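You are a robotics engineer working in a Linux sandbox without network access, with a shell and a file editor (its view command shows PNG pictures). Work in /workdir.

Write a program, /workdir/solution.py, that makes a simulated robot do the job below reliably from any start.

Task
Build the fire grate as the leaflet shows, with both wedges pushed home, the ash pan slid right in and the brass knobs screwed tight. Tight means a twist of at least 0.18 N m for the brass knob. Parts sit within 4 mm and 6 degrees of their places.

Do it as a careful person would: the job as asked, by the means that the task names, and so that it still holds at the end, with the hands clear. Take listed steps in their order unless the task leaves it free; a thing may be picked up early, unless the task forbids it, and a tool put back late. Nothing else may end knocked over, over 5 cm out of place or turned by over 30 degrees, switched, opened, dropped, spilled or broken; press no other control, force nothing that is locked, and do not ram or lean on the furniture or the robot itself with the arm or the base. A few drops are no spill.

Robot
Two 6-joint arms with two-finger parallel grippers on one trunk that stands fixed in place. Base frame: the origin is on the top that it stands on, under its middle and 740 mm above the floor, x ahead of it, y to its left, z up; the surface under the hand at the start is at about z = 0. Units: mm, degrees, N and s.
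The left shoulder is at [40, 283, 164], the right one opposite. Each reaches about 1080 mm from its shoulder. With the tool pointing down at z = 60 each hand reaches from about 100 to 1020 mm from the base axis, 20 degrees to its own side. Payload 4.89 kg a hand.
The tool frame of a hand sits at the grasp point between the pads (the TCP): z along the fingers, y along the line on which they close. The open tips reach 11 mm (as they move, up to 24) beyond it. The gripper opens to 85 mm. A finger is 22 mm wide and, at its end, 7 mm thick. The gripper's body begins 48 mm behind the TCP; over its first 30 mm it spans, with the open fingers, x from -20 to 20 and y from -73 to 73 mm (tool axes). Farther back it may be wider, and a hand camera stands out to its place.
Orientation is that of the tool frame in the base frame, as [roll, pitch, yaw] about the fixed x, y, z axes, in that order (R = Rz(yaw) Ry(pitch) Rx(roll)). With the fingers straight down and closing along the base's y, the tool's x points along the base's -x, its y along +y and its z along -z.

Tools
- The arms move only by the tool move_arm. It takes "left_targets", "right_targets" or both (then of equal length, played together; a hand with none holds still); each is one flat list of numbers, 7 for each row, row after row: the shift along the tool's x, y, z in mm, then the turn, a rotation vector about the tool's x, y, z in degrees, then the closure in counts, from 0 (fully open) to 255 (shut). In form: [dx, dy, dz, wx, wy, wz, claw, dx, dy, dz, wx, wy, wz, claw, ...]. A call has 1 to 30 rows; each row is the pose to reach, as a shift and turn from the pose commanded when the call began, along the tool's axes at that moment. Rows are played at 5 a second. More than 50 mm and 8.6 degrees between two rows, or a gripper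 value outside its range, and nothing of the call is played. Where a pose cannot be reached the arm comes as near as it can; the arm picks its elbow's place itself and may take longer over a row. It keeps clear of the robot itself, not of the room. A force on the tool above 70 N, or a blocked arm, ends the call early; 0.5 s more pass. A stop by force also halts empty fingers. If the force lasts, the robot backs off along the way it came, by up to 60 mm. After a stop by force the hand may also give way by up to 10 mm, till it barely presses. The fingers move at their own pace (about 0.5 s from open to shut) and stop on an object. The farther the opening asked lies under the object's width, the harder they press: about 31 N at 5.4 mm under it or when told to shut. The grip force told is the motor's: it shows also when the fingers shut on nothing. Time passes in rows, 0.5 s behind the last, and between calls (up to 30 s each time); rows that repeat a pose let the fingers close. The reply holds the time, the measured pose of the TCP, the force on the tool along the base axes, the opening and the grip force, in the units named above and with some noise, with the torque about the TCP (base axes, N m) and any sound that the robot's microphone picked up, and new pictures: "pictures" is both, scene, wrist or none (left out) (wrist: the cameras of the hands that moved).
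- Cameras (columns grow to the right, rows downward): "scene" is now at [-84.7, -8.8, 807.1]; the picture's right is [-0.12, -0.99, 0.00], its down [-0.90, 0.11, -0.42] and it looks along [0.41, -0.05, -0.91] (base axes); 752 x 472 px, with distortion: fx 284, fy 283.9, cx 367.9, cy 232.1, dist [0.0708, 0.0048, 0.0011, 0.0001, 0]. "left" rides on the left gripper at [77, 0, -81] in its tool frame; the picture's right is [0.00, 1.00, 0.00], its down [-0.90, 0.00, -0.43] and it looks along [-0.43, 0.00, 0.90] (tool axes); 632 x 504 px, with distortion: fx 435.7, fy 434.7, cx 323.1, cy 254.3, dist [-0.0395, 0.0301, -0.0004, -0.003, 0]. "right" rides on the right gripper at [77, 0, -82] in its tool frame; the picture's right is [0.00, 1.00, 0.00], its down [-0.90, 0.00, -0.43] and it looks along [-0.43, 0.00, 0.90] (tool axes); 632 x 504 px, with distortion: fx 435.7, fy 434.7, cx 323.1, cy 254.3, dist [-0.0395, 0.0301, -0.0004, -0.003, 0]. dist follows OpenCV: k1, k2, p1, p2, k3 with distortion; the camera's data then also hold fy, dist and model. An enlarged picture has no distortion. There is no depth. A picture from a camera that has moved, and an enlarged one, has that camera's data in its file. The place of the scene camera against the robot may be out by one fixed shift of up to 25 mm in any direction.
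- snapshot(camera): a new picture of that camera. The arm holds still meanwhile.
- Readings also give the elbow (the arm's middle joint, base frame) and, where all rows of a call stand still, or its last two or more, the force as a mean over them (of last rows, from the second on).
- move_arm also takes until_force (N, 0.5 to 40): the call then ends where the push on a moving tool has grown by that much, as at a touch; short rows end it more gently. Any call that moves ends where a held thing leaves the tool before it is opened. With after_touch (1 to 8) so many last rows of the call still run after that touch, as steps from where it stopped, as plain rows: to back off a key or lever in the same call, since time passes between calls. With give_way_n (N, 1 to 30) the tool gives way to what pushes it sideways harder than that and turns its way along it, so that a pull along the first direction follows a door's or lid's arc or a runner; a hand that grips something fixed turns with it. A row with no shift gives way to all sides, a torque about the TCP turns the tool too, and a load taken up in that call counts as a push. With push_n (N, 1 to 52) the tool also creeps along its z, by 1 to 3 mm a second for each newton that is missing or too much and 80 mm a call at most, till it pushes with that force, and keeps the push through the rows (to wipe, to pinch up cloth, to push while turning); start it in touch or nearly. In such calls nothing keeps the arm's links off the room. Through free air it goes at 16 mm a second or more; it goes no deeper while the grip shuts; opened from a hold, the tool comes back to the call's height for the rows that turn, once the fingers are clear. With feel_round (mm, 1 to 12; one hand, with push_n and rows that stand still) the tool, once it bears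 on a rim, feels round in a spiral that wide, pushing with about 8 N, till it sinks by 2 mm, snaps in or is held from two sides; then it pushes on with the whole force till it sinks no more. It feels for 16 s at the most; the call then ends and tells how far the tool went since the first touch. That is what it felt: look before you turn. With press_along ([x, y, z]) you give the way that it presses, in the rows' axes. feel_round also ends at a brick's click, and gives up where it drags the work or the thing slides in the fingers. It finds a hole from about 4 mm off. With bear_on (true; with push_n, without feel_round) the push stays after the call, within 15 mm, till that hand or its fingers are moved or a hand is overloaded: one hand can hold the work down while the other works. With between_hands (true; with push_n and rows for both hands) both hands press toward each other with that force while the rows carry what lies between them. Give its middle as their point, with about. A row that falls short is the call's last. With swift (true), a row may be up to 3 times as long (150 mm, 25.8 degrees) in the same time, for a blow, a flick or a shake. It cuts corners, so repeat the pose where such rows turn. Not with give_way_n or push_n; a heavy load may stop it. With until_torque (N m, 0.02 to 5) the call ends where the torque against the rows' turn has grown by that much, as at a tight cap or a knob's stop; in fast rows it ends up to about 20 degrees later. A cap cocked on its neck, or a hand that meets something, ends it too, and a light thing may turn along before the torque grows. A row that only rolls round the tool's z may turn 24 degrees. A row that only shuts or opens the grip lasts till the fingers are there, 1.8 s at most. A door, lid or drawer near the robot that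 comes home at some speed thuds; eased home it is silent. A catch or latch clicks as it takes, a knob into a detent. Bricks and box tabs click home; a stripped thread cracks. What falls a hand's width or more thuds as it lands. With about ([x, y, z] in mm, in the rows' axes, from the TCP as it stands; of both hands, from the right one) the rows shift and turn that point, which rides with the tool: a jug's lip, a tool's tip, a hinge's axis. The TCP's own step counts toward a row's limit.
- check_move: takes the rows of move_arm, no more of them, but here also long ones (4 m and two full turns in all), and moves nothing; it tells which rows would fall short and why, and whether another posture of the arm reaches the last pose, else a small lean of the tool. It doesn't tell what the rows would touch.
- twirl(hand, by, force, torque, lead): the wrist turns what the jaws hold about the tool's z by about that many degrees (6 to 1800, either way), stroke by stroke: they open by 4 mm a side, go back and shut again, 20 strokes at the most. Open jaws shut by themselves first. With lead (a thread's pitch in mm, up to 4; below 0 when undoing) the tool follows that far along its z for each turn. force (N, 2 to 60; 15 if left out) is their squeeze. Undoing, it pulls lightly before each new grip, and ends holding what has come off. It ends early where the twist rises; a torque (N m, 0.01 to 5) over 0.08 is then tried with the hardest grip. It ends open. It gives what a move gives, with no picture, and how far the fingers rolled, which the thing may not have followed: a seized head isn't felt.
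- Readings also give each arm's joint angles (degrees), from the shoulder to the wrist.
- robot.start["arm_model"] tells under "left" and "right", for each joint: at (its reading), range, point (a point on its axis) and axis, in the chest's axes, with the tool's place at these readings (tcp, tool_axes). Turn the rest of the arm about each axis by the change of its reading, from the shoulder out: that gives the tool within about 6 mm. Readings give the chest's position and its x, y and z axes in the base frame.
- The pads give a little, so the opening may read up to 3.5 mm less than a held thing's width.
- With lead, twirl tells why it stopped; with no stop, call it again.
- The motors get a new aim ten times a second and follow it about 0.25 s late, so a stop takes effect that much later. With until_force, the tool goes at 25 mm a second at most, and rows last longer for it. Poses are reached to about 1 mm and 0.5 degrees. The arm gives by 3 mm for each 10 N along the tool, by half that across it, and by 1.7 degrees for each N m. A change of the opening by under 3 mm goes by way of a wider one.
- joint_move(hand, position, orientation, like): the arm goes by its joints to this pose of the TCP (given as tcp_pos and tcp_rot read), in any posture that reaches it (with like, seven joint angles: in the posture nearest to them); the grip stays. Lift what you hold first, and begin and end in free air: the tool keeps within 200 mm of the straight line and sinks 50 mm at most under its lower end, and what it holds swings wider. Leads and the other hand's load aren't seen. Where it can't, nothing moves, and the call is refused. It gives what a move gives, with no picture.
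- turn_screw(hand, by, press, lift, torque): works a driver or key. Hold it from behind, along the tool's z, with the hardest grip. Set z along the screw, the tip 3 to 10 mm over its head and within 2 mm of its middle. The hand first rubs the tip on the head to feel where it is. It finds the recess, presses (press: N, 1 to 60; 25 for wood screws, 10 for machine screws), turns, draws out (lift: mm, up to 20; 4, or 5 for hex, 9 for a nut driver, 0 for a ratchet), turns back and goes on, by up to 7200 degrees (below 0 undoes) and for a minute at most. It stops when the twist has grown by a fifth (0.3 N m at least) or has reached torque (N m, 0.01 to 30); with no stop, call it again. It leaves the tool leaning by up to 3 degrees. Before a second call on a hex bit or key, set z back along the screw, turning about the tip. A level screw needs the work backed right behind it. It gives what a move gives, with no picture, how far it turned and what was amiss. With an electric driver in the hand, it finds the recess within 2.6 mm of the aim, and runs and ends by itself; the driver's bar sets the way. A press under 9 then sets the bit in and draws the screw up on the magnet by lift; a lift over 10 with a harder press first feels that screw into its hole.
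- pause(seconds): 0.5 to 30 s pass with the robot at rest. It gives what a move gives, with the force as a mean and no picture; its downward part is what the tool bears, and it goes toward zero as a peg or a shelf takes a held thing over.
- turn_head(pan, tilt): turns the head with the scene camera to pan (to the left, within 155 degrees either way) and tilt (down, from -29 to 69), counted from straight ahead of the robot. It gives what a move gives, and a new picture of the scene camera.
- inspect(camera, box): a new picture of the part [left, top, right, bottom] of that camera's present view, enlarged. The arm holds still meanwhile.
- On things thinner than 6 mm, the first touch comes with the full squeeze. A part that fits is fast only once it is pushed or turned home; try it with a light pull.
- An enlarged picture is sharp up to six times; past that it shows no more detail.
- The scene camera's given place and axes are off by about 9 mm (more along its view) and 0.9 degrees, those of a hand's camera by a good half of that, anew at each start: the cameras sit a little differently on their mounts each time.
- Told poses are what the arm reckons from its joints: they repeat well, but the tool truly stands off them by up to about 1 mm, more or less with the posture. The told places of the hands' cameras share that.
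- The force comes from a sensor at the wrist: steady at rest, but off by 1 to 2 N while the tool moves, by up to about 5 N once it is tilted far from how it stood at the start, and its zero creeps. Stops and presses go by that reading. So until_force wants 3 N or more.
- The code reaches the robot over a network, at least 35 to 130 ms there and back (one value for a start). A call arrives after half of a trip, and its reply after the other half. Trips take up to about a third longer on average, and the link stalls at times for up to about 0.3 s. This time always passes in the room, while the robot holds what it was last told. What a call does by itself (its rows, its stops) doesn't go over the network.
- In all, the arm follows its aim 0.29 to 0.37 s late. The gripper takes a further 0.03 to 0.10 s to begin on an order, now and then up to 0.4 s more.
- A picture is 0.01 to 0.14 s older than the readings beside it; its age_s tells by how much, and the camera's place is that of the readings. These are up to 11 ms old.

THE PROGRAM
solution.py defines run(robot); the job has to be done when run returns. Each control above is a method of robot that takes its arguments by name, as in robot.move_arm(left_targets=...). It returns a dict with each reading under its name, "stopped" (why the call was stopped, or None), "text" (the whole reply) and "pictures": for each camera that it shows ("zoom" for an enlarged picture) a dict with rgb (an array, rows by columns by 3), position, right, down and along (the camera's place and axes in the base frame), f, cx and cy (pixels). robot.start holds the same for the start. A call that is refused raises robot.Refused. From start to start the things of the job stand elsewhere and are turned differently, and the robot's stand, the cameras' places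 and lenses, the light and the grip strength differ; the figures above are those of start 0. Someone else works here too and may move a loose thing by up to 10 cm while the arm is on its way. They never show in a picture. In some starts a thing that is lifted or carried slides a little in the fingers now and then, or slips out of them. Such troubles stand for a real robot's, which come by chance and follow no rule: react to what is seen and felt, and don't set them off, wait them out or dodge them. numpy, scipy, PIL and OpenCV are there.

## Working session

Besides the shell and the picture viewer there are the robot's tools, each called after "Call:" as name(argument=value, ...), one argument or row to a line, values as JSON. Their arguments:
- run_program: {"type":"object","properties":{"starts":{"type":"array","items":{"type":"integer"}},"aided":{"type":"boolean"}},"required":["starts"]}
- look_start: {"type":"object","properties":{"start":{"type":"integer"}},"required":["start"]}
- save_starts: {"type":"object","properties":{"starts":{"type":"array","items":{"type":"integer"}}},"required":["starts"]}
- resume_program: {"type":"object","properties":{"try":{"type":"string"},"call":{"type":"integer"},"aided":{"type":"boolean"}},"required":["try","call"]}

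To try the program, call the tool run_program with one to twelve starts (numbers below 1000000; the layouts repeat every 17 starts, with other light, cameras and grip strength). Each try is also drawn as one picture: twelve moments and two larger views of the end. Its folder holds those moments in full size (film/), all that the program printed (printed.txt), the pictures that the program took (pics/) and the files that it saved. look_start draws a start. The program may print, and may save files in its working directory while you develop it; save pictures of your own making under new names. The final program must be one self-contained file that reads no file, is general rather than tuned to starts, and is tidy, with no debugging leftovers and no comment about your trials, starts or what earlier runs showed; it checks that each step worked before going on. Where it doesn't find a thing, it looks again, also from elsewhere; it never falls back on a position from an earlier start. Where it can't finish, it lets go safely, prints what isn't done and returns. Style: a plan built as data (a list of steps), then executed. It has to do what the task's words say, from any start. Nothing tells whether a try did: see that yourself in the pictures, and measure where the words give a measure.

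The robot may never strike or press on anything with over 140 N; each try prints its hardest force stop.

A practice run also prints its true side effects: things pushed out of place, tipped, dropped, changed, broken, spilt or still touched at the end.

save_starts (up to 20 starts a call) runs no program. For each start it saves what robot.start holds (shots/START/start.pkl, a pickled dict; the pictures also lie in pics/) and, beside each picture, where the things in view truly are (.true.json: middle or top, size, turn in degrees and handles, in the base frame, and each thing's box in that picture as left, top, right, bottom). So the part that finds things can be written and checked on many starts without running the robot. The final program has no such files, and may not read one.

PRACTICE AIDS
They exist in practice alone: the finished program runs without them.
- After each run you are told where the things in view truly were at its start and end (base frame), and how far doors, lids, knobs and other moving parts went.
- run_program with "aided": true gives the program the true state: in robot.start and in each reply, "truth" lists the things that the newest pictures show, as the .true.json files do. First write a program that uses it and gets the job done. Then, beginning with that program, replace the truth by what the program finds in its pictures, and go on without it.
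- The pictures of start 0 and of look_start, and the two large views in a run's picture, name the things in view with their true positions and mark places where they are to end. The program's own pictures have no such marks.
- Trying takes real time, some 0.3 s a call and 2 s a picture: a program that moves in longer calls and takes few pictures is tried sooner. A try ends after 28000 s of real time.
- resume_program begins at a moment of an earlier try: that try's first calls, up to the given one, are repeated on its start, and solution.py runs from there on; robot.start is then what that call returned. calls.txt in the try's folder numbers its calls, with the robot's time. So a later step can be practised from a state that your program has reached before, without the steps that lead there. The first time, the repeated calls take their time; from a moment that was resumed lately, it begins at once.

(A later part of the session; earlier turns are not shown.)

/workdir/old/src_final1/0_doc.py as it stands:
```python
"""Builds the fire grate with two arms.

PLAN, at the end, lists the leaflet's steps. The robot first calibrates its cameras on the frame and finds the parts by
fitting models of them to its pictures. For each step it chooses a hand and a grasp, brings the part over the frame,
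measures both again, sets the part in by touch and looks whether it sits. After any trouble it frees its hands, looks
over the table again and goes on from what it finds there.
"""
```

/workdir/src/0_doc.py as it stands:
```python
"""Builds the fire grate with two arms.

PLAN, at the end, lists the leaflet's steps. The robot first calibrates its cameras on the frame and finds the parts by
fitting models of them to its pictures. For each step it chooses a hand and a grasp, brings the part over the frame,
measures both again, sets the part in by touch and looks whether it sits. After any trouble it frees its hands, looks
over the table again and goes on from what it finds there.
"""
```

Call:
run_program(
  starts=[77,78,79,80,81,82,83,84,85,86,87,88],
)

```text
start 77: the program ran to its end; ended at 2011 s after 909 calls; force stops 0; side effects: none; picture: runs/024_start77/film.png
truly, at the start (base frame, mm): grate frame middle [378.0, 42.0, 44.0], turned -90.0 degrees; grate bar middle [182.0, 540.0, 20.0], turned -58.0 degrees; grate bar middle [308.0, 417.0, 20.0], turned 56.0 degrees; grate bar middle [159.0, 244.0, 20.0], turned -83.0 degrees; grate bar middle [415.0, 373.0, 20.0], turned -110.0 degrees; grate bar middle [274.0, 319.0, 20.0], turned -3.0 degrees; grate bar middle [310.0, 255.0, 20.0], turned 4.0 degrees; grate bar middle [311.0, 212.0, 20.0], turned 8.0 degrees; flat keeper middle [303.0, -282.0, 4.0], turned -92.0 degrees; bright wedge middle [358.0, -211.0, 9.0], turned 86.0 degrees; front post middle [445.0, -306.0, 69.0], turned -90.0 degrees; bright wedge middle [373.0, -333.0, 9.0], turned 3.0 degrees; front post middle [445.0, -364.0, 69.0], turned -90.0 degrees; plain rail middle [101.0, -183.0, 6.0], turned 63.0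 degrees; twisted rail middle [234.0, -96.0, 6.0], turned 94.0 degrees; arched fireback middle [515.0, -260.0, 54.0], turned -90.0 degrees
truly, at the end (base frame, mm): grate frame middle [378.0, 42.0, 44.0], turned -90.0 degrees; grate bar middle [383.0, 42.0, 63.0], turned -180.0 degrees; grate bar middle [384.0, 104.0, 63.0], turned 0.0 degrees; grate bar middle [383.0, 73.0, 63.0], turned 0.0 degrees; grate bar middle [383.0, -52.0, 63.0], turned 180.0 degrees; grate bar middle [383.0, -21.0, 63.0], turned 0.0 degrees; grate bar middle [384.0, 135.0, 63.0], turned 0.0 degrees; grate bar middle [383.0, 10.0, 63.0], turned 0.0 degrees; flat keeper middle [384.0, 42.0, 62.0], turned -90.0 degrees; bright wedge middle [384.0, 165.0, 75.0], turned 90.0 degrees; front post middle [445.0, -306.0, 69.0], turned -90.0 degrees; bright wedge middle [383.0, -82.0, 75.0], turned -91.0 degrees; front post middle [445.0, -364.0, 69.0], turned -90.0 degrees; plain rail middle [101.0, -183.0, 6.0], turned 63.0 degrees; twisted rail middle [450.0, -174.0, 6.0], turned 45.0 degrees; arched fireback middle [476.0, 41.0, 86.0], turned -90.0 degrees
bar 1: 0.7 mm from its place
bar 7: 0.5 mm from its place
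bar 2: 0.7 mm from its place
bar 6: 0.3 mm from its place
bar 3: 0.3 mm from its place
bar 5: 0.3 mm from its place
bar 4: 0.2 mm from its place
keeper: 0.6 mm from its place
left wedge in: 3.3 mm from its place
left wedge home: 2.5 mm from its place
right wedge in: 2.4 mm from its place
right wedge home: 2.4 mm from its place
fireback: 0.4 mm from its place
Trouble: the left arm ended 186 mm short (stopped in row 11 (left hand): the held thing left the tool; the commanded pose is now the measured one)
Trouble: the pan met something on its way in
Trouble: the pan met something on its way in
Trouble: the pan is not where it was
Trouble: no hand can bring the pan to its place
Trouble: the fingers met something on their way to the pan
Trouble: no hand can bring the pan to its place
Trouble: the fingers met something on their way to the pan
Not done: ash pan in, ash pan home, left post, right post, plain rail, twisted rail, left knob in, left knob home, right knob in, right knob home

start 78: the program ran to its end; ended at 1446 s after 575 calls; force stops 0; side effects: none; picture: runs/024_start78/film.png
truly, at the start (base frame, mm): grate frame middle [400.0, 72.0, 44.0], turned -91.0 degrees; grate bar middle [311.0, 527.0, 20.0], turned 135.0 degrees; grate bar middle [292.0, 419.0, 20.0], turned -11.0 degrees; grate bar middle [492.0, 233.0, 20.0], turned 179.0 degrees; grate bar middle [237.0, 245.0, 20.0], turned -97.0 degrees; grate bar middle [425.0, 389.0, 20.0], turned 88.0 degrees; grate bar middle [138.0, 16.0, 20.0], turned 167.0 degrees; grate bar middle [114.0, 252.0, 20.0], turned 54.0 degrees; flat keeper middle [390.0, -375.0, 4.0], turned 86.0 degrees; bright wedge middle [467.0, -178.0, 9.0], turned -125.0 degrees; front post middle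 [445.0, -306.0, 69.0], turned -90.0 degrees; bright wedge middle [218.0, -265.0, 9.0], turned 96.0 degrees; front post middle [445.0, -364.0, 69.0], turned -90.0 degrees; plain rail middle [295.0, -270.0, 6.0], turned -91.0 degrees; twisted rail middle [153.0, -169.0, 6.0], turned -78.0 degrees; arched fireback middle [515.0, -260.0, 54.0], turned -90.0 degrees
truly, at the end (base frame, mm): grate frame middle [400.0, 72.0, 44.0], turned -91.0 degrees; grate bar middle [406.0, 165.0, 63.0], turned 179.0 degrees; grate bar middle [405.0, 134.0, 63.0], turned 0.0 degrees; grate bar middle [404.0, 40.0, 63.0], turned 179.0 degrees; grate bar middle [404.0, 10.0, 63.0], turned 179.0 degrees; grate bar middle [403.0, -22.0, 63.0], turned -1.0 degrees; grate bar middle [405.0, 103.0, 63.0], turned 179.0 degrees; grate bar middle [406.0, 71.0, 63.0], turned 180.0 degrees; flat keeper middle [405.0, 71.0, 62.0], turned 89.0 degrees; bright wedge middle [403.0, -52.0, 75.0], turned -91.0 degrees; front post middle [307.0, -49.0, 83.0], turned -94.0 degrees; bright wedge middle [406.0, 195.0, 75.0], turned 89.0 degrees; front post middle [309.0, 195.0, 83.0], turned -4.0 degrees; plain rail middle [308.0, 72.0, 86.0], turned -91.0 degrees; twisted rail middle [308.0, 73.0, 132.0], turned -91.0 degrees; arched fireback middle [498.0, 70.0, 86.0], turned -91.0 degrees
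bar 1: 0.4 mm from its place
bar 7: 0.7 mm from its place
bar 2: 0.4 mm from its place
bar 6: 0.1 mm from its place
bar 3: 0.5 mm from its place
bar 5: 0.4 mm from its place
bar 4: 0.5 mm from its place
keeper: 0.5 mm from its place
left wedge in: 1.8 mm from its place
left wedge home: 2.8 mm from its place
right wedge in: 2.3 mm from its place
right wedge home: 2.2 mm from its place
fireback: 0.4 mm from its place
ash pan in: 46.7 mm from its place
ash pan home: 1.0 mm from its place
left post: 0.4 mm from its place
right post: 0.4 mm from its place
plain rail: 0.4 mm from its place
twisted rail: 0.5 mm from its place
left knob in: 4.5 mm from its place
left knob home: 0.4 mm from its place
right knob in: 4.2 mm from its place
right knob home: 0.4 mm from its place
The grate is built.

start 79: the program ran to its end; ended at 1562 s after 623 calls; force stops 0; side effects: none; picture: runs/024_start79/film.png
truly, at the start (base frame, mm): grate frame middle [370.0, -50.0, 44.0], turned -90.0 degrees; grate bar middle [298.0, 253.0, 20.0], turned 175.0 degrees; grate bar middle [380.0, 478.0, 20.0], turned 20.0 degrees; grate bar middle [301.0, 293.0, 20.0], turned 1.0 degrees; grate bar middle [144.0, 41.0, 20.0], turned -60.0 degrees; grate bar middle [287.0, 158.0, 20.0], turned 0.0 degrees; grate bar middle [228.0, 366.0, 20.0], turned 23.0 degrees; grate bar middle [225.0, 43.0, 20.0], turned -96.0 degrees; flat keeper middle [306.0, -374.0, 4.0], turned -89.0 degrees; bright wedge middle [389.0, -219.0, 9.0], turned -156.0 degrees; front post middle [445.0, -406.0, 69.0], turned -90.0 degrees; bright wedge middle [390.0, -379.0, 9.0], turned -95.0 degrees; front post middle [445.0, -464.0, 69.0], turned -90.0 degrees; plain rail middle [260.0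, -370.0, 6.0], turned -90.0 degrees; twisted rail middle [178.0, -389.0, 6.0], turned -103.0 degrees; arched fireback middle [515.0, -360.0, 54.0], turned -90.0 degrees
truly, at the end (base frame, mm): grate frame middle [370.0, -50.0, 44.0], turned -90.0 degrees; grate bar middle [375.0, -143.0, 63.0], turned -180.0 degrees; grate bar middle [375.0, -49.0, 63.0], turned 0.0 degrees; grate bar middle [376.0, 44.0, 63.0], turned 0.0 degrees; grate bar middle [375.0, -19.0, 63.0], turned 0.0 degrees; grate bar middle [376.0, 13.0, 63.0], turned 0.0 degrees; grate bar middle [375.0, -80.0, 63.0], turned 0.0 degrees; grate bar middle [375.0, -112.0, 63.0], turned -180.0 degrees; flat keeper middle [376.0, -50.0, 62.0], turned -90.0 degrees; bright wedge middle [375.0, 74.0, 75.0], turned 89.0 degrees; front post middle [278.0, 72.0, 83.0], turned -4.0 degrees; bright wedge middle [376.0, -173.0, 75.0], turned -90.0 degrees; front post middle [278.0, -172.0, 83.0], turned -94.0 degrees; plain rail middle [278.0, -49.0, 86.0], turned -90.0 degrees; twisted rail middle [278.0, -50.0, 132.0], turned 90.0 degrees; arched fireback middle [468.0, -50.0, 86.0], turned -90.0 degrees
bar 1: 0.6 mm from its place
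bar 7: 0.3 mm from its place
bar 2: 0.5 mm from its place
bar 6: 0.4 mm from its place
bar 3: 0.6 mm from its place
bar 5: 0.3 mm from its place
bar 4: 0.3 mm from its place
keeper: 0.4 mm from its place
left wedge in: 2.3 mm from its place
left wedge home: 2.1 mm from its place
right wedge in: 2.7 mm from its place
right wedge home: 2.7 mm from its place
fireback: 0.2 mm from its place
ash pan in: 47.7 mm from its place
ash pan home: 1.3 mm from its place
left post: 0.2 mm from its place
right post: 0.2 mm from its place
plain rail: 0.6 mm from its place
twisted rail: 0.6 mm from its place
left knob in: 4.2 mm from its place
left knob home: 0.7 mm from its place
right knob in: 4.8 mm from its place
right knob home: 0.4 mm from its place
The grate is built.

start 80: the program ran to its end; ended at 1410 s after 585 calls; force stops 0; side effects: none; picture: runs/024_start80/film.png
truly, at the start (base frame, mm): grate frame middle [367.0, 32.0, 44.0], turned -89.0 degrees; grate bar middle [313.0, 434.0, 20.0], turned -178.0 degrees; grate bar middle [307.0, 400.0, 20.0], turned 1.0 degrees; grate bar middle [190.0, 132.0, 20.0], turned 82.0 degrees; grate bar middle [186.0, 322.0, 20.0], turned 94.0 degrees; grate bar middle [302.0, 353.0, 20.0], turned 10.0 degrees; grate bar middle [316.0, 274.0, 20.0], turned 22.0 degrees; flat keeper middle [307.0, -273.0, 4.0], turned -88.0 degrees; bright wedge middle [373.0, -179.0, 9.0], turned 136.0 degrees; front post middle [445.0, -306.0, 69.0], turned -90.0 degrees; bright wedge middle [395.0, -273.0, 9.0], turned -87.0 degrees; front post middle [445.0, -364.0, 69.0], turned -90.0 degrees; plain rail middle [254.0, -273.0, 6.0], turned -90.0 degrees; twisted rail middle [132.0, -179.0, 6.0], turned -65.0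 degrees; arched fireback middle [515.0, -260.0, 54.0], turned -90.0 degrees; ash pan middle [547.0, 353.0, 14.0], turned 34.0 degrees
truly, at the end (base frame, mm): grate frame middle [367.0, 32.0, 44.0], turned -89.0 degrees; grate bar middle [372.0, 63.0, 63.0], turned -179.0 degrees; grate bar middle [373.0, -30.0, 63.0], turned 1.0 degrees; grate bar middle [372.0, 1.0, 63.0], turned 1.0 degrees; grate bar middle [371.0, 95.0, 63.0], turned -179.0 degrees; grate bar middle [372.0, 33.0, 63.0], turned -179.0 degrees; grate bar middle [371.0, 126.0, 63.0], turned 1.0 degrees; grate bar middle [373.0, -61.0, 63.0], turned 1.0 degrees; flat keeper middle [372.0, 32.0, 62.0], turned -89.0 degrees; bright wedge middle [371.0, 156.0, 75.0], turned 90.0 degrees; front post middle [277.0, -91.0, 83.0], turned -93.0 degrees; bright wedge middle [374.0, -91.0, 75.0], turned -90.0 degrees; front post middle [274.0, 153.0, 83.0], turned -3.0 degrees; plain rail middle [275.0, 31.0, 86.0], turned 91.0 degrees; twisted rail middle [275.0, 31.0, 132.0], turned -89.0 degrees; arched fireback middle [465.0, 33.0, 86.0], turned -89.0 degrees
bar 1: 0.8 mm from its place
bar 7: 0.4 mm from its place
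bar 2: 0.2 mm from its place
bar 6: 0.1 mm from its place
bar 3: 0.5 mm from its place
bar 5: 0.2 mm from its place
bar 4: 0.5 mm from its place
keeper: 0.2 mm from its place
left wedge in: 2.3 mm from its place
left wedge home: 2.4 mm from its place
right wedge in: 2.0 mm from its place
right wedge home: 2.8 mm from its place
fireback: 0.5 mm from its place
ash pan in: 45.6 mm from its place
ash pan home: 1.7 mm from its place
left post: 0.4 mm from its place
right post: 0.3 mm from its place
plain rail: 0.4 mm from its place
twisted rail: 0.3 mm from its place
left knob in: 4.1 mm from its place
left knob home: 0.8 mm from its place
right knob in: 4.3 mm from its place
right knob home: 0.3 mm from its place
The grate is built.

start 81: the program ran to its end; ended at 1491 s after 634 calls; force stops 0; side effects: none; picture: runs/024_start81/film.png
truly, at the start (base frame, mm): grate frame middle [334.0, 83.0, 44.0], turned 89.0 degrees; grate bar middle [157.0, 180.0, 20.0], turned -122.0 degrees; grate bar middle [282.0, 408.0, 20.0], turned -6.0 degrees; grate bar middle [332.0, 508.0, 20.0], turned -51.0 degrees; grate bar middle [286.0, 342.0, 20.0], turned -1.0 degrees; grate bar middle [265.0, 291.0, 20.0], turned -4.0 degrees; grate bar middle [509.0, 147.0, 20.0], turned -103.0 degrees; grate bar middle [129.0, -6.0, 20.0], turned 91.0 degrees; flat keeper middle [307.0, -265.0, 4.0], turned -89.0 degrees; bright wedge middle [380.0, -150.0, 9.0], turned -107.0 degrees; front post middle [445.0, -306.0, 69.0], turned -90.0 degrees; bright wedge middle [386.0, -313.0, 9.0], turned -104.0 degrees; front post middle [445.0, -364.0, 69.0], turned -90.0 degrees; plain rail middle [257.0, -262.0, 6.0], turned -88.0 degrees; twisted rail middle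 [135.0, -222.0, 6.0], turned 119.0 degrees; arched fireback middle [515.0, -260.0, 54.0], turned -90.0 degrees
truly, at the end (base frame, mm): grate frame middle [334.0, 83.0, 44.0], turned 89.0 degrees; grate bar middle [330.0, 176.0, 63.0], turned 179.0 degrees; grate bar middle [327.0, 51.0, 63.0], turned -1.0 degrees; grate bar middle [327.0, -10.0, 63.0], turned 179.0 degrees; grate bar middle [329.0, 145.0, 63.0], turned 0.0 degrees; grate bar middle [328.0, 114.0, 63.0], turned -1.0 degrees; grate bar middle [327.0, 20.0, 63.0], turned 179.0 degrees; grate bar middle [329.0, 83.0, 63.0], turned 180.0 degrees; flat keeper middle [329.0, 82.0, 62.0], turned -91.0 degrees; bright wedge middle [327.0, -41.0, 75.0], turned -91.0 degrees; front post middle [424.0, -41.0, 83.0], turned -94.0 degrees; bright wedge middle [331.0, 205.0, 75.0], turned 89.0 degrees; front post middle [427.0, 203.0, 83.0], turned -95.0 degrees; plain rail middle [425.0, 81.0, 86.0], turned -91.0 degrees; twisted rail middle [425.0, 81.0, 132.0], turned 89.0 degrees; arched fireback middle [235.0, 84.0, 86.0], turned 89.0 degrees
bar 1: 0.7 mm from its place
bar 7: 0.5 mm from its place
bar 2: 0.1 mm from its place
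bar 6: 0.2 mm from its place
bar 3: 0.6 mm from its place
bar 5: 0.5 mm from its place
bar 4: 0.6 mm from its place
keeper: 0.4 mm from its place
left wedge in: 2.2 mm from its place
left wedge home: 2.3 mm from its place
right wedge in: 3.2 mm from its place
right wedge home: 3.2 mm from its place
fireback: 0.5 mm from its place
ash pan in: 47.0 mm from its place
ash pan home: 1.2 mm from its place
left post: 0.3 mm from its place
right post: 0.1 mm from its place
plain rail: 0.4 mm from its place
twisted rail: 0.8 mm from its place
left knob in: 4.3 mm from its place
left knob home: 0.2 mm from its place
right knob in: 4.2 mm from its place
right knob home: 0.4 mm from its place
The grate is built.

start 82: the program ran to its end; ended at 52 s after 28 calls; force stops 0; side effects: none; picture: runs/024_start82/film.png
truly, at the start (base frame, mm): grate frame middle [418.0, 50.0, 44.0], turned -87.0 degrees; grate bar middle [303.0, 547.0, 20.0], turned -166.0 degrees; grate bar middle [359.0, 469.0, 20.0], turned 21.0 degrees; grate bar middle [271.0, 326.0, 20.0], turned 86.0 degrees; grate bar middle [364.0, 292.0, 20.0], turned 84.0 degrees; grate bar middle [208.0, 283.0, 20.0], turned -104.0 degrees; grate bar middle [127.0, 203.0, 20.0], turned 71.0 degrees; grate bar middle [173.0, 36.0, 20.0], turned 152.0 degrees; flat keeper middle [459.0, -447.0, 4.0], turned 179.0 degrees; bright wedge middle [434.0, -188.0, 9.0], turned -2.0 degrees; front post middle [445.0, -306.0, 69.0], turned -90.0 degrees; bright wedge middle [371.0, -298.0, 9.0], turned -89.0 degrees; front post middle [445.0, -364.0, 69.0], turned -90.0 degrees; plain rail middle [253.0, -283.0, 6.0], turned -90.0 degrees; twisted rail middle [153.0, -167.0, 6.0], turned 93.0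 degrees; arched fireback middle [515.0, -260.0, 54.0], turned -90.0 degrees
truly, at the end (base frame, mm): grate frame middle [418.0, 50.0, 44.0], turned -87.0 degrees; grate bar middle [303.0, 547.0, 20.0], turned -166.0 degrees; grate bar middle [359.0, 469.0, 20.0], turned 21.0 degrees; grate bar middle [271.0, 326.0, 20.0], turned 86.0 degrees; grate bar middle [364.0, 292.0, 20.0], turned 84.0 degrees; grate bar middle [208.0, 283.0, 20.0], turned -104.0 degrees; grate bar middle [127.0, 203.0, 20.0], turned 71.0 degrees; grate bar middle [173.0, 36.0, 20.0], turned 152.0 degrees; flat keeper middle [459.0, -447.0, 4.0], turned 179.0 degrees; bright wedge middle [434.0, -188.0, 9.0], turned -2.0 degrees; front post middle [445.0, -306.0, 69.0], turned -90.0 degrees; bright wedge middle [371.0, -298.0, 9.0], turned -89.0 degrees; front post middle [445.0, -364.0, 69.0], turned -90.0 degrees; plain rail middle [253.0, -283.0, 6.0], turned -90.0 degrees; twisted rail middle [153.0, -167.0, 6.0], turned 93.0 degrees; arched fireback middle [515.0, -260.0, 54.0], turned -90.0 degrees
Trouble: the leaflet was not found
Not done: bar 1, bar 7, bar 2, bar 6, bar 3, bar 5, bar 4, keeper, left wedge in, left wedge home, right wedge in, right wedge home, fireback, ash pan in, ash pan home, left post, right post, plain rail, twisted rail, left knob in, left knob home, right knob in, right knob home

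start 83: the program ran to its end; ended at 1519 s after 602 calls; force stops 0; side effects: none; picture: runs/024_start83/film.png
truly, at the start (base frame, mm): grate frame middle [406.0, 46.0, 44.0], turned -87.0 degrees; grate bar middle [381.0, 526.0, 20.0], turned -87.0 degrees; grate bar middle [410.0, 319.0, 20.0], turned 86.0 degrees; grate bar middle [248.0, 430.0, 20.0], turned -4.0 degrees; grate bar middle [221.0, 348.0, 20.0], turned 20.0 degrees; grate bar middle [245.0, 165.0, 20.0], turned -101.0 degrees; grate bar middle [239.0, -37.0, 20.0], turned 87.0 degrees; grate bar middle [126.0, 51.0, 20.0], turned -65.0 degrees; flat keeper middle [307.0, -257.0, 4.0], turned -101.0 degrees; bright wedge middle [381.0, -165.0, 9.0], turned -85.0 degrees; front post middle [445.0, -306.0, 69.0], turned -90.0 degrees; bright wedge middle [389.0, -287.0, 9.0], turned 137.0 degrees; front post middle [445.0, -364.0, 69.0], turned -90.0 degrees; plain rail middle [81.0, -212.0, 6.0], turned -124.0 degrees; twisted rail middle [227.0, -292.0, 6.0], turned -91.0 degrees; arched fireback middle [515.0, -260.0, 54.0], turned -90.0 degrees
truly, at the end (base frame, mm): grate frame middle [406.0, 46.0, 44.0], turned -87.0 degrees; grate bar middle [409.0, 109.0, 63.0], turned -177.0 degrees; grate bar middle [407.0, 140.0, 63.0], turned 3.0 degrees; grate bar middle [410.0, 78.0, 63.0], turned 3.0 degrees; grate bar middle [413.0, 15.0, 63.0], turned 3.0 degrees; grate bar middle [414.0, -16.0, 63.0], turned -177.0 degrees; grate bar middle [416.0, -46.0, 63.0], turned 3.0 degrees; grate bar middle [411.0, 46.0, 63.0], turned 3.0 degrees; flat keeper middle [411.0, 46.0, 62.0], turned -87.0 degrees; bright wedge middle [418.0, -76.0, 75.0], turned -87.0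 degrees; front post middle [320.0, -80.0, 83.0], turned -91.0 degrees; bright wedge middle [406.0, 170.0, 75.0], turned 93.0 degrees; front post middle [309.0, 164.0, 83.0], turned -1.0 degrees; plain rail middle [314.0, 42.0, 86.0], turned 93.0 degrees; twisted rail middle [314.0, 42.0, 132.0], turned -87.0 degrees; arched fireback middle [504.0, 51.0, 86.0], turned -88.0 degrees
bar 1: 0.3 mm from its place
bar 7: 0.4 mm from its place
bar 2: 0.5 mm from its place
Trouble: the bar is not seen in the fingers
bar 6: 0.9 mm from its place
bar 3: 0.2 mm from its place
bar 5: 0.2 mm from its place
bar 4: 0.1 mm from its place
keeper: 0.2 mm from its place
left wedge in: 2.0 mm from its place
left wedge home: 2.1 mm from its place
Trouble: the wedge did not come up (stopped in row 10 (right hand): the held thing left the tool; the commanded pose is now the measured one)
right wedge in: 2.1 mm from its place
right wedge home: 3.1 mm from its place
fireback: 0.1 mm from its place
ash pan in: 46.9 mm from its place
ash pan home: 1.5 mm from its place
left post: 0.1 mm from its place
right post: 0.5 mm from its place
plain rail: 0.7 mm from its place
twisted rail: 0.1 mm from its place
left knob in: 4.4 mm from its place
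left knob home: 0.4 mm from its place
right knob in: 4.5 mm from its place
right knob home: 0.4 mm from its place
The grate is built.

start 84: the program ran to its end; ended at 1429 s after 576 calls; force stops 0; side effects: none; picture: runs/024_start84/film.png
truly, at the start (base frame, mm): grate frame middle [399.0, 68.0, 44.0], turned -93.0 degrees; grate bar middle [280.0, 290.0, 20.0], turned -14.0 degrees; grate bar middle [259.0, 412.0, 20.0], turned -15.0 degrees; grate bar middle [275.0, 353.0, 20.0], turned 8.0 degrees; grate bar middle [131.0, 57.0, 20.0], turned -7.0 degrees; grate bar middle [177.0, 154.0, 20.0], turned -154.0 degrees; flat keeper middle [266.0, -275.0, 4.0], turned -86.0 degrees; bright wedge middle [366.0, -184.0, 9.0], turned -117.0 degrees; front post middle [445.0, -306.0, 69.0], turned -90.0 degrees; bright wedge middle [351.0, -303.0, 9.0], turned 151.0 degrees; front post middle [445.0, -364.0, 69.0], turned -90.0 degrees; plain rail middle [46.0, -193.0, 6.0], turned 106.0 degrees; twisted rail middle [183.0, -217.0, 6.0], turned -105.0 degrees; arched fireback middle [515.0, -260.0, 54.0], turned -90.0 degrees; ash pan middle [571.0, 375.0, 14.0], turned 40.0 degrees; brass knob middle [451.0, -143.0, 17.0], turned -39.0 degrees
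truly, at the end (base frame, mm): grate frame middle [399.0, 68.0, 44.0], turned -93.0 degrees; grate bar middle [399.0, -25.0, 63.0], turned 177.0 degrees; grate bar middle [406.0, 99.0, 63.0], turned -3.0 degrees; grate bar middle [402.0, 37.0, 63.0], turned 177.0 degrees; grate bar middle [401.0, 6.0, 63.0], turned -3.0 degrees; grate bar middle [408.0, 130.0, 63.0], turned 177.0 degrees; grate bar middle [403.0, 68.0, 63.0], turned -3.0 degrees; grate bar middle [409.0, 161.0, 63.0], turned 177.0 degrees; flat keeper middle [404.0, 68.0, 62.0], turned -93.0 degrees; bright wedge middle [398.0, -55.0, 75.0], turned -93.0 degrees; front post middle [300.0, -49.0, 83.0], turned -96.0 degrees; bright wedge middle [411.0, 191.0, 75.0], turned 87.0 degrees; front post middle [314.0, 195.0, 83.0], turned -6.0 degrees; plain rail middle [307.0, 74.0, 86.0], turned -93.0 degrees; twisted rail middle [308.0, 73.0, 132.0], turned -93.0 degrees; arched fireback middle [496.0, 63.0, 86.0], turned -93.0 degrees
bar 1: 0.3 mm from its place
bar 7: 0.5 mm from its place
bar 2: 0.4 mm from its place
bar 6: 0.3 mm from its place
bar 3: 0.6 mm from its place
bar 5: 0.3 mm from its place
bar 4: 0.5 mm from its place
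keeper: 0.4 mm from its place
left wedge in: 2.2 mm from its place
left wedge home: 2.3 mm from its place
right wedge in: 3.4 mm from its place
right wedge home: 2.5 mm from its place
fireback: 0.6 mm from its place
ash pan in: 46.8 mm from its place
ash pan home: 1.2 mm from its place
left post: 0.4 mm from its place
right post: 0.3 mm from its place
plain rail: 1.1 mm from its place
twisted rail: 0.9 mm from its place
left knob in: 4.1 mm from its place
left knob home: 0.7 mm from its place
right knob in: 4.6 mm from its place
right knob home: 0.7 mm from its place
The grate is built.

start 85: the program ran to its end; ended at 1557 s after 726 calls; force stops 0; side effects: none; picture: runs/024_start85/film.png
truly, at the start (base frame, mm): grate frame middle [371.0, 14.0, 44.0], turned 89.0 degrees; grate bar middle [270.0, 440.0, 20.0], turned -8.0 degrees; grate bar middle [49.0, 177.0, 20.0], turned -97.0 degrees; grate bar middle [418.0, 313.0, 20.0], turned 84.0 degrees; grate bar middle [233.0, 321.0, 20.0], turned 7.0 degrees; grate bar middle [252.0, 275.0, 20.0], turned 5.0 degrees; grate bar middle [294.0, 207.0, 20.0], turned 2.0 degrees; grate bar middle [285.0, 172.0, 20.0], turned 0.0 degrees; flat keeper middle [318.0, -391.0, 4.0], turned 99.0 degrees; bright wedge middle [486.0, -166.0, 9.0], turned -20.0 degrees; front post middle [445.0, -356.0, 69.0], turned -90.0 degrees; bright wedge middle [389.0, -322.0, 9.0], turned -78.0 degrees; front post middle [445.0, -414.0, 69.0], turned -90.0 degrees; plain rail middle [173.0, -18.0, 6.0], turned -91.0 degrees; twisted rail middle [132.0, -250.0, 6.0], turned 14.0 degrees; arched fireback middle [515.0, -310.0, 54.0], turned -90.0 degrees
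truly, at the end (base frame, mm): grate frame middle [371.0, 14.0, 44.0], turned 89.0 degrees; grate bar middle [367.0, 76.0, 63.0], turned 178.0 degrees; grate bar middle [366.0, 14.0, 63.0], turned -1.0 degrees; grate bar middle [364.0, -79.0, 63.0], turned -1.0 degrees; grate bar middle [366.0, -17.0, 63.0], turned -2.0 degrees; grate bar middle [364.0, -48.0, 63.0], turned -1.0 degrees; grate bar middle [368.0, 107.0, 63.0], turned -1.0 degrees; grate bar middle [367.0, 45.0, 63.0], turned -1.0 degrees; flat keeper middle [366.0, 14.0, 62.0], turned 88.0 degrees; bright wedge middle [368.0, 137.0, 75.0], turned 89.0 degrees; front post middle [445.0, -356.0, 69.0], turned -90.0 degrees; bright wedge middle [363.0, -109.0, 75.0], turned -92.0 degrees; front post middle [445.0, -414.0, 69.0], turned -90.0 degrees; plain rail middle [173.0, -18.0, 6.0], turned -91.0 degrees; twisted rail middle [132.0, -250.0, 6.0], turned 14.0 degrees; arched fireback middle [273.0, 16.0, 86.0], turned 89.0 degrees
bar 1: 0.5 mm from its place
bar 7: 0.5 mm from its place
bar 2: 0.4 mm from its place
bar 6: 0.3 mm from its place
bar 3: 0.4 mm from its place
bar 5: 0.4 mm from its place
bar 4: 0.3 mm from its place
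Trouble: the fingers closed to 0.0 mm on the keeper
Trouble: the left arm ended 431 mm short (stopped in row 1 (left hand): the held thing left the tool; the commanded pose is now the measured one)
keeper: 0.2 mm from its place
left wedge in: 0.4 mm from its place
left wedge home: 2.5 mm from its place
right wedge in: 2.2 mm from its place
right wedge home: 2.9 mm from its place
fireback: 0.2 mm from its place
Trouble: the pan has slid too far in the fingers
Trouble: the pan has slid too far in the fingers
Trouble: the pan has slid too far in the fingers
Trouble: the pan has slid too far in the fingers
Trouble: the pan has slid too far in the fingers
Trouble: the pan has slid too far in the fingers
Trouble: the pan has slid too far in the fingers
Trouble: the pan has slid too far in the fingers
Not done: ash pan in, ash pan home, left post, right post, plain rail, twisted rail, left knob in, left knob home, right knob in, right knob home

start 86: the program ran to its end; ended at 1542 s after 605 calls; force stops 0; side effects: none; picture: runs/024_start86/film.png
truly, at the start (base frame, mm): grate frame middle [354.0, 19.0, 44.0], turned -101.0 degrees; grate bar middle [251.0, 471.0, 20.0], turned 163.0 degrees; grate bar middle [261.0, 396.0, 20.0], turned -7.0 degrees; grate bar middle [232.0, 329.0, 20.0], turned 3.0 degrees; grate bar middle [134.0, 288.0, 20.0], turned -3.0 degrees; grate bar middle [200.0, 252.0, 20.0], turned -3.0 degrees; grate bar middle [154.0, 204.0, 20.0], turned -3.0 degrees; grate bar middle [146.0, 30.0, 20.0], turned 124.0 degrees; flat keeper middle [265.0, -320.0, 4.0], turned -90.0 degrees; bright wedge middle [317.0, -221.0, 9.0], turned 125.0 degrees; front post middle [395.0, -356.0, 69.0], turned -90.0 degrees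; bright wedge middle [336.0, -316.0, 9.0], turned 124.0 degrees; front post middle [395.0, -414.0, 69.0], turned -90.0 degrees; plain rail middle [205.0, -315.0, 6.0], turned 92.0 degrees; twisted rail middle [105.0, -226.0, 6.0], turned -107.0 degrees; arched fireback middle [465.0, -310.0, 54.0], turned -90.0 degrees
truly, at the end (base frame, mm): grate frame middle [354.0, 19.0, 44.0], turned -101.0 degrees; grate bar middle [347.0, -43.0, 63.0], turned 169.0 degrees; grate bar middle [371.0, 80.0, 63.0], turned 169.0 degrees; grate bar middle [376.0, 110.0, 63.0], turned -11.0 degrees; grate bar middle [359.0, 18.0, 63.0], turned -10.0 degrees; grate bar middle [365.0, 49.0, 63.0], turned -11.0 degrees; grate bar middle [342.0, -73.0, 63.0], turned -10.0 degrees; grate bar middle [353.0, -13.0, 63.0], turned 169.0 degrees; flat keeper middle [359.0, 18.0, 62.0], turned -100.0 degrees; bright wedge middle [337.0, -103.0, 75.0], turned -101.0 degrees; front post middle [241.0, -84.0, 83.0], turned -104.0 degrees; bright wedge middle [382.0, 140.0, 75.0], turned 79.0 degrees; front post middle [286.0, 156.0, 83.0], turned -13.0 degrees; plain rail middle [264.0, 36.0, 86.0], turned -101.0 degrees; twisted rail middle [264.0, 36.0, 132.0], turned -101.0 degrees; arched fireback middle [451.0, 1.0, 86.0], turned -101.0 degrees
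bar 1: 0.1 mm from its place
bar 7: 0.2 mm from its place
bar 2: 0.3 mm from its place
bar 6: 0.6 mm from its place
bar 3: 0.2 mm from its place
bar 5: 0.3 mm from its place
bar 4: 0.4 mm from its place
keeper: 0.2 mm from its place
left wedge in: 3.2 mm from its place
left wedge home: 2.3 mm from its place
right wedge in: 3.0 mm from its place
right wedge home: 2.9 mm from its place
fireback: 0.4 mm from its place
ash pan in: 46.8 mm from its place
ash pan home: 1.2 mm from its place
left post: 0.3 mm from its place
right post: 0.3 mm from its place
plain rail: 0.4 mm from its place
twisted rail: 0.5 mm from its place
left knob in: 4.3 mm from its place
left knob home: 0.5 mm from its place
right knob in: 4.3 mm from its place
right knob home: 0.2 mm from its place
The grate is built.

start 87: the program ran to its end; ended at 1441 s after 602 calls; force stops 0; side effects: none; picture: runs/024_start87/film.png
truly, at the start (base frame, mm): grate frame middle [395.0, 59.0, 44.0], turned -89.0 degrees; grate bar middle [70.0, 199.0, 20.0], turned 89.0 degrees; grate bar middle [198.0, 408.0, 20.0], turned 126.0 degrees; grate bar middle [287.0, 258.0, 20.0], turned -12.0 degrees; grate bar middle [173.0, 119.0, 20.0], turned 138.0 degrees; grate bar middle [156.0, 10.0, 20.0], turned 174.0 degrees; flat keeper middle [429.0, -464.0, 4.0], turned -178.0 degrees; bright wedge middle [367.0, -183.0, 9.0], turned 123.0 degrees; front post middle [445.0, -306.0, 69.0], turned -90.0 degrees; bright wedge middle [364.0, -284.0, 9.0], turned -65.0 degrees; front post middle [445.0, -364.0, 69.0], turned -90.0 degrees; plain rail middle [250.0, -297.0, 6.0], turned -73.0 degrees; twisted rail middle [112.0, -190.0, 6.0], turned 78.0 degrees; arched fireback middle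 [515.0, -260.0, 54.0], turned -90.0 degrees; ash pan middle [515.0, 415.0, 14.0], turned -84.0 degrees; brass knob middle [425.0, -126.0, 17.0], turned 178.0 degrees
truly, at the end (base frame, mm): grate frame middle [395.0, 59.0, 44.0], turned -89.0 degrees; grate bar middle [400.0, 90.0, 63.0], turned -179.0 degrees; grate bar middle [401.0, 59.0, 63.0], turned 1.0 degrees; grate bar middle [401.0, -35.0, 63.0], turned -179.0 degrees; grate bar middle [401.0, 27.0, 63.0], turned -179.0 degrees; grate bar middle [399.0, 152.0, 63.0], turned 1.0 degrees; grate bar middle [400.0, 121.0, 63.0], turned -179.0 degrees; grate bar middle [401.0, -4.0, 63.0], turned -179.0 degrees; flat keeper middle [400.0, 59.0, 62.0], turned -89.0 degrees; bright wedge middle [399.0, 182.0, 75.0], turned 91.0 degrees; front post middle [305.0, -64.0, 83.0], turned -93.0 degrees; bright wedge middle [402.0, -64.0, 75.0], turned -89.0 degrees; front post middle [302.0, 180.0, 83.0], turned -3.0 degrees; plain rail middle [304.0, 58.0, 86.0], turned 91.0 degrees; twisted rail middle [304.0, 57.0, 132.0], turned -89.0 degrees; arched fireback middle [493.0, 61.0, 86.0], turned -89.0 degrees
bar 1: 0.1 mm from its place
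bar 7: 0.4 mm from its place
bar 2: 0.3 mm from its place
bar 6: 0.3 mm from its place
bar 3: 0.4 mm from its place
bar 5: 0.3 mm from its place
bar 4: 0.6 mm from its place
keeper: 0.1 mm from its place
left wedge in: 2.5 mm from its place
left wedge home: 2.6 mm from its place
right wedge in: 3.0 mm from its place
right wedge home: 2.9 mm from its place
fireback: 0.7 mm from its place
ash pan in: 48.8 mm from its place
ash pan home: 1.2 mm from its place
left post: 0.2 mm from its place
right post: 0.2 mm from its place
plain rail: 0.6 mm from its place
twisted rail: 0.1 mm from its place
left knob in: 4.4 mm from its place
left knob home: 0.3 mm from its place
right knob in: 4.3 mm from its place
right knob home: 0.1 mm from its place
The grate is built.

start 88: the program ran to its end; ended at 1511 s after 605 calls; force stops 0; side effects: none; picture: runs/024_start88/film.png
truly, at the start (base frame, mm): grate frame middle [409.0, -27.0, 44.0], turned -87.0 degrees; grate bar middle [293.0, 332.0, 20.0], turned -2.0 degrees; grate bar middle [118.0, 264.0, 20.0], turned -178.0 degrees; grate bar middle [284.0, 422.0, 20.0], turned 146.0 degrees; grate bar middle [323.0, 250.0, 20.0], turned -9.0 degrees; grate bar middle [224.0, -28.0, 20.0], turned -61.0 degrees; grate bar middle [263.0, 175.0, 20.0], turned 12.0 degrees; grate bar middle [126.0, 85.0, 20.0], turned 166.0 degrees; flat keeper middle [302.0, -384.0, 4.0], turned -89.0 degrees; bright wedge middle [421.0, -286.0, 9.0], turned 88.0 degrees; front post middle [445.0, -406.0, 69.0], turned -90.0 degrees; bright wedge middle [389.0, -378.0, 9.0], turned 137.0 degrees; front post middle [445.0, -464.0, 69.0], turned -90.0 degrees; plain rail middle [199.0, -363.0, 6.0], turned -82.0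 degrees; twisted rail middle [76.0, -221.0, 6.0], turned -95.0 degrees; arched fireback middle [515.0, -360.0, 54.0], turned -90.0 degrees
truly, at the end (base frame, mm): grate frame middle [409.0, -27.0, 44.0], turned -87.0 degrees; grate bar middle [417.0, -89.0, 63.0], turned 3.0 degrees; grate bar middle [414.0, -27.0, 63.0], turned -177.0 degrees; grate bar middle [416.0, -58.0, 63.0], turned -177.0 degrees; grate bar middle [410.0, 66.0, 63.0], turned 3.0 degrees; grate bar middle [411.0, 35.0, 63.0], turned 3.0 degrees; grate bar middle [419.0, -120.0, 63.0], turned 3.0 degrees; grate bar middle [412.0, 4.0, 63.0], turned -177.0 degrees; flat keeper middle [414.0, -26.0, 62.0], turned -87.0 degrees; bright wedge middle [420.0, -150.0, 75.0], turned -87.0 degrees; front post middle [324.0, -154.0, 83.0], turned 180.0 degrees; bright wedge middle [408.0, 96.0, 75.0], turned 93.0 degrees; front post middle [311.0, 90.0, 83.0], turned -90.0 degrees; plain rail middle [318.0, -32.0, 86.0], turned -87.0 degrees; twisted rail middle [318.0, -32.0, 132.0], turned 93.0 degrees; arched fireback middle [507.0, -22.0, 86.0], turned -87.0 degrees
bar 1: 0.3 mm from its place
bar 7: 0.6 mm from its place
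bar 2: 0.2 mm from its place
bar 6: 0.4 mm from its place
bar 3: 0.1 mm from its place
bar 5: 0.3 mm from its place
bar 4: 0.4 mm from its place
keeper: 1.0 mm from its place
left wedge in: 2.0 mm from its place
left wedge home: 2.9 mm from its place
right wedge in: 2.7 mm from its place
right wedge home: 2.6 mm from its place
fireback: 0.1 mm from its place
ash pan in: 46.2 mm from its place
ash pan home: 1.1 mm from its place
left post: 0.4 mm from its place
right post: 0.4 mm from its place
plain rail: 0.5 mm from its place
twisted rail: 0.3 mm from its place
left knob in: 4.9 mm from its place
left knob home: 0.4 mm from its place
right knob in: 4.4 mm from its place
right knob home: 0.6 mm from its place
The grate is built.
```

```bash
cd /workdir; ls; ls runs | tail -30; wc -l src/*.py solution.py; cat mk.sh fin.sh pr.sh
```

```text
ba.py
cal.pkl
dims.py
ed.py
fin.sh
fitdims.py
layouts.txt
meas.py
mk.sh
mont.py
mount12.pkl
off.py
old
pics
pr.sh
probe_pts.pkl
replay.py
runs
shots
sim.py
simall.sh
solution.py
src
start0
stress.py
stress2.py
t.py
t40.py
t41.py
t42.py
t43.py
t44.py
t45.py
t46.py
t47.py
t48.py
t49.py
t50.py
t51.py
t52.py
t53.py
t54.py
t55.py
t56.py
t57.py
t58.py
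t59.py
t60.py
t61.py
t62.py
t63.py
t64.py
t65.py
t66.py
t67.py
t68.py
t69.py
t70.py
t_find.py
tile.py
tr.sh
v
021_start56
021_start57
021_start59
021_start61
021_start63
021_start64
021_start66
022_start68
022_start69
022_start70
022_start71
022_start72
022_start73
022_start74
022_start75
022_start76
022_start93
023_start69
024_start77
024_start78
024_start79
024_start80
024_start81
024_start82
024_start83
024_start84
024_start85
024_start86
024_start87
024_start88
     7 src/0_doc.py
   143 src/a_geom.py
   101 src/b_shape.py
   136 src/c_parts.py
   284 src/d_view.py
   272 src/e_find.py
   287 src/f_rig.py
   186 src/g_survey.py
   253 src/h_plan.py
   193 src/i_hands.py
   394 src/j_job.py
    26 src/x1.py
    13 src/x10.py
    28 src/x11.py
     8 src/x12.py
    47 src/x2.py
    32 src/x3.py
    31 src/x4.py
    32 src/x5.py
    10 src/x6.py
    23 src/x7.py
    22 src/x8.py
    13 src/x9.py
    80 src/x_explore_base.py
    74 src/x_old_view.py
    69 src/y_dev.py
  2233 solution.py
  4997 total
#!/bin/bash
# usage: mk.sh [checkpoint|-] [last step] [extra file]
cd /workdir; R=None; [ -n "$1" ] && [ "$1" != - ] && R="'/workdir/$1'"
(cat src/[a-w]_*.py src/y_dev.py $3; echo "RESUME, LAST = $R, ${2:-99}") > solution.py; python3 -c "exec(open('solution.py').read())"
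#!/bin/bash
# builds the clean solution
cd /workdir; (cat src/0_doc.py; cat src/[a-w]_*.py | grep -v '#DBG') > solution.py; python3 -c "exec(open('solution.py').read())"; wc solution.py
#!/bin/bash
# usage: pr.sh run [from-pattern]
sed -n "/${2:-.}/,\$p" /workdir/runs/$1/printed.txt | grep -v '^ *$\|\] hardest press[^N]*N$' | grep -v '^  File\|^ *[~^]\|Traceback\|     frame \|  down \|  lifted \|: touch$' | tr -s ' ' | cut -c1-${W:-170}
```

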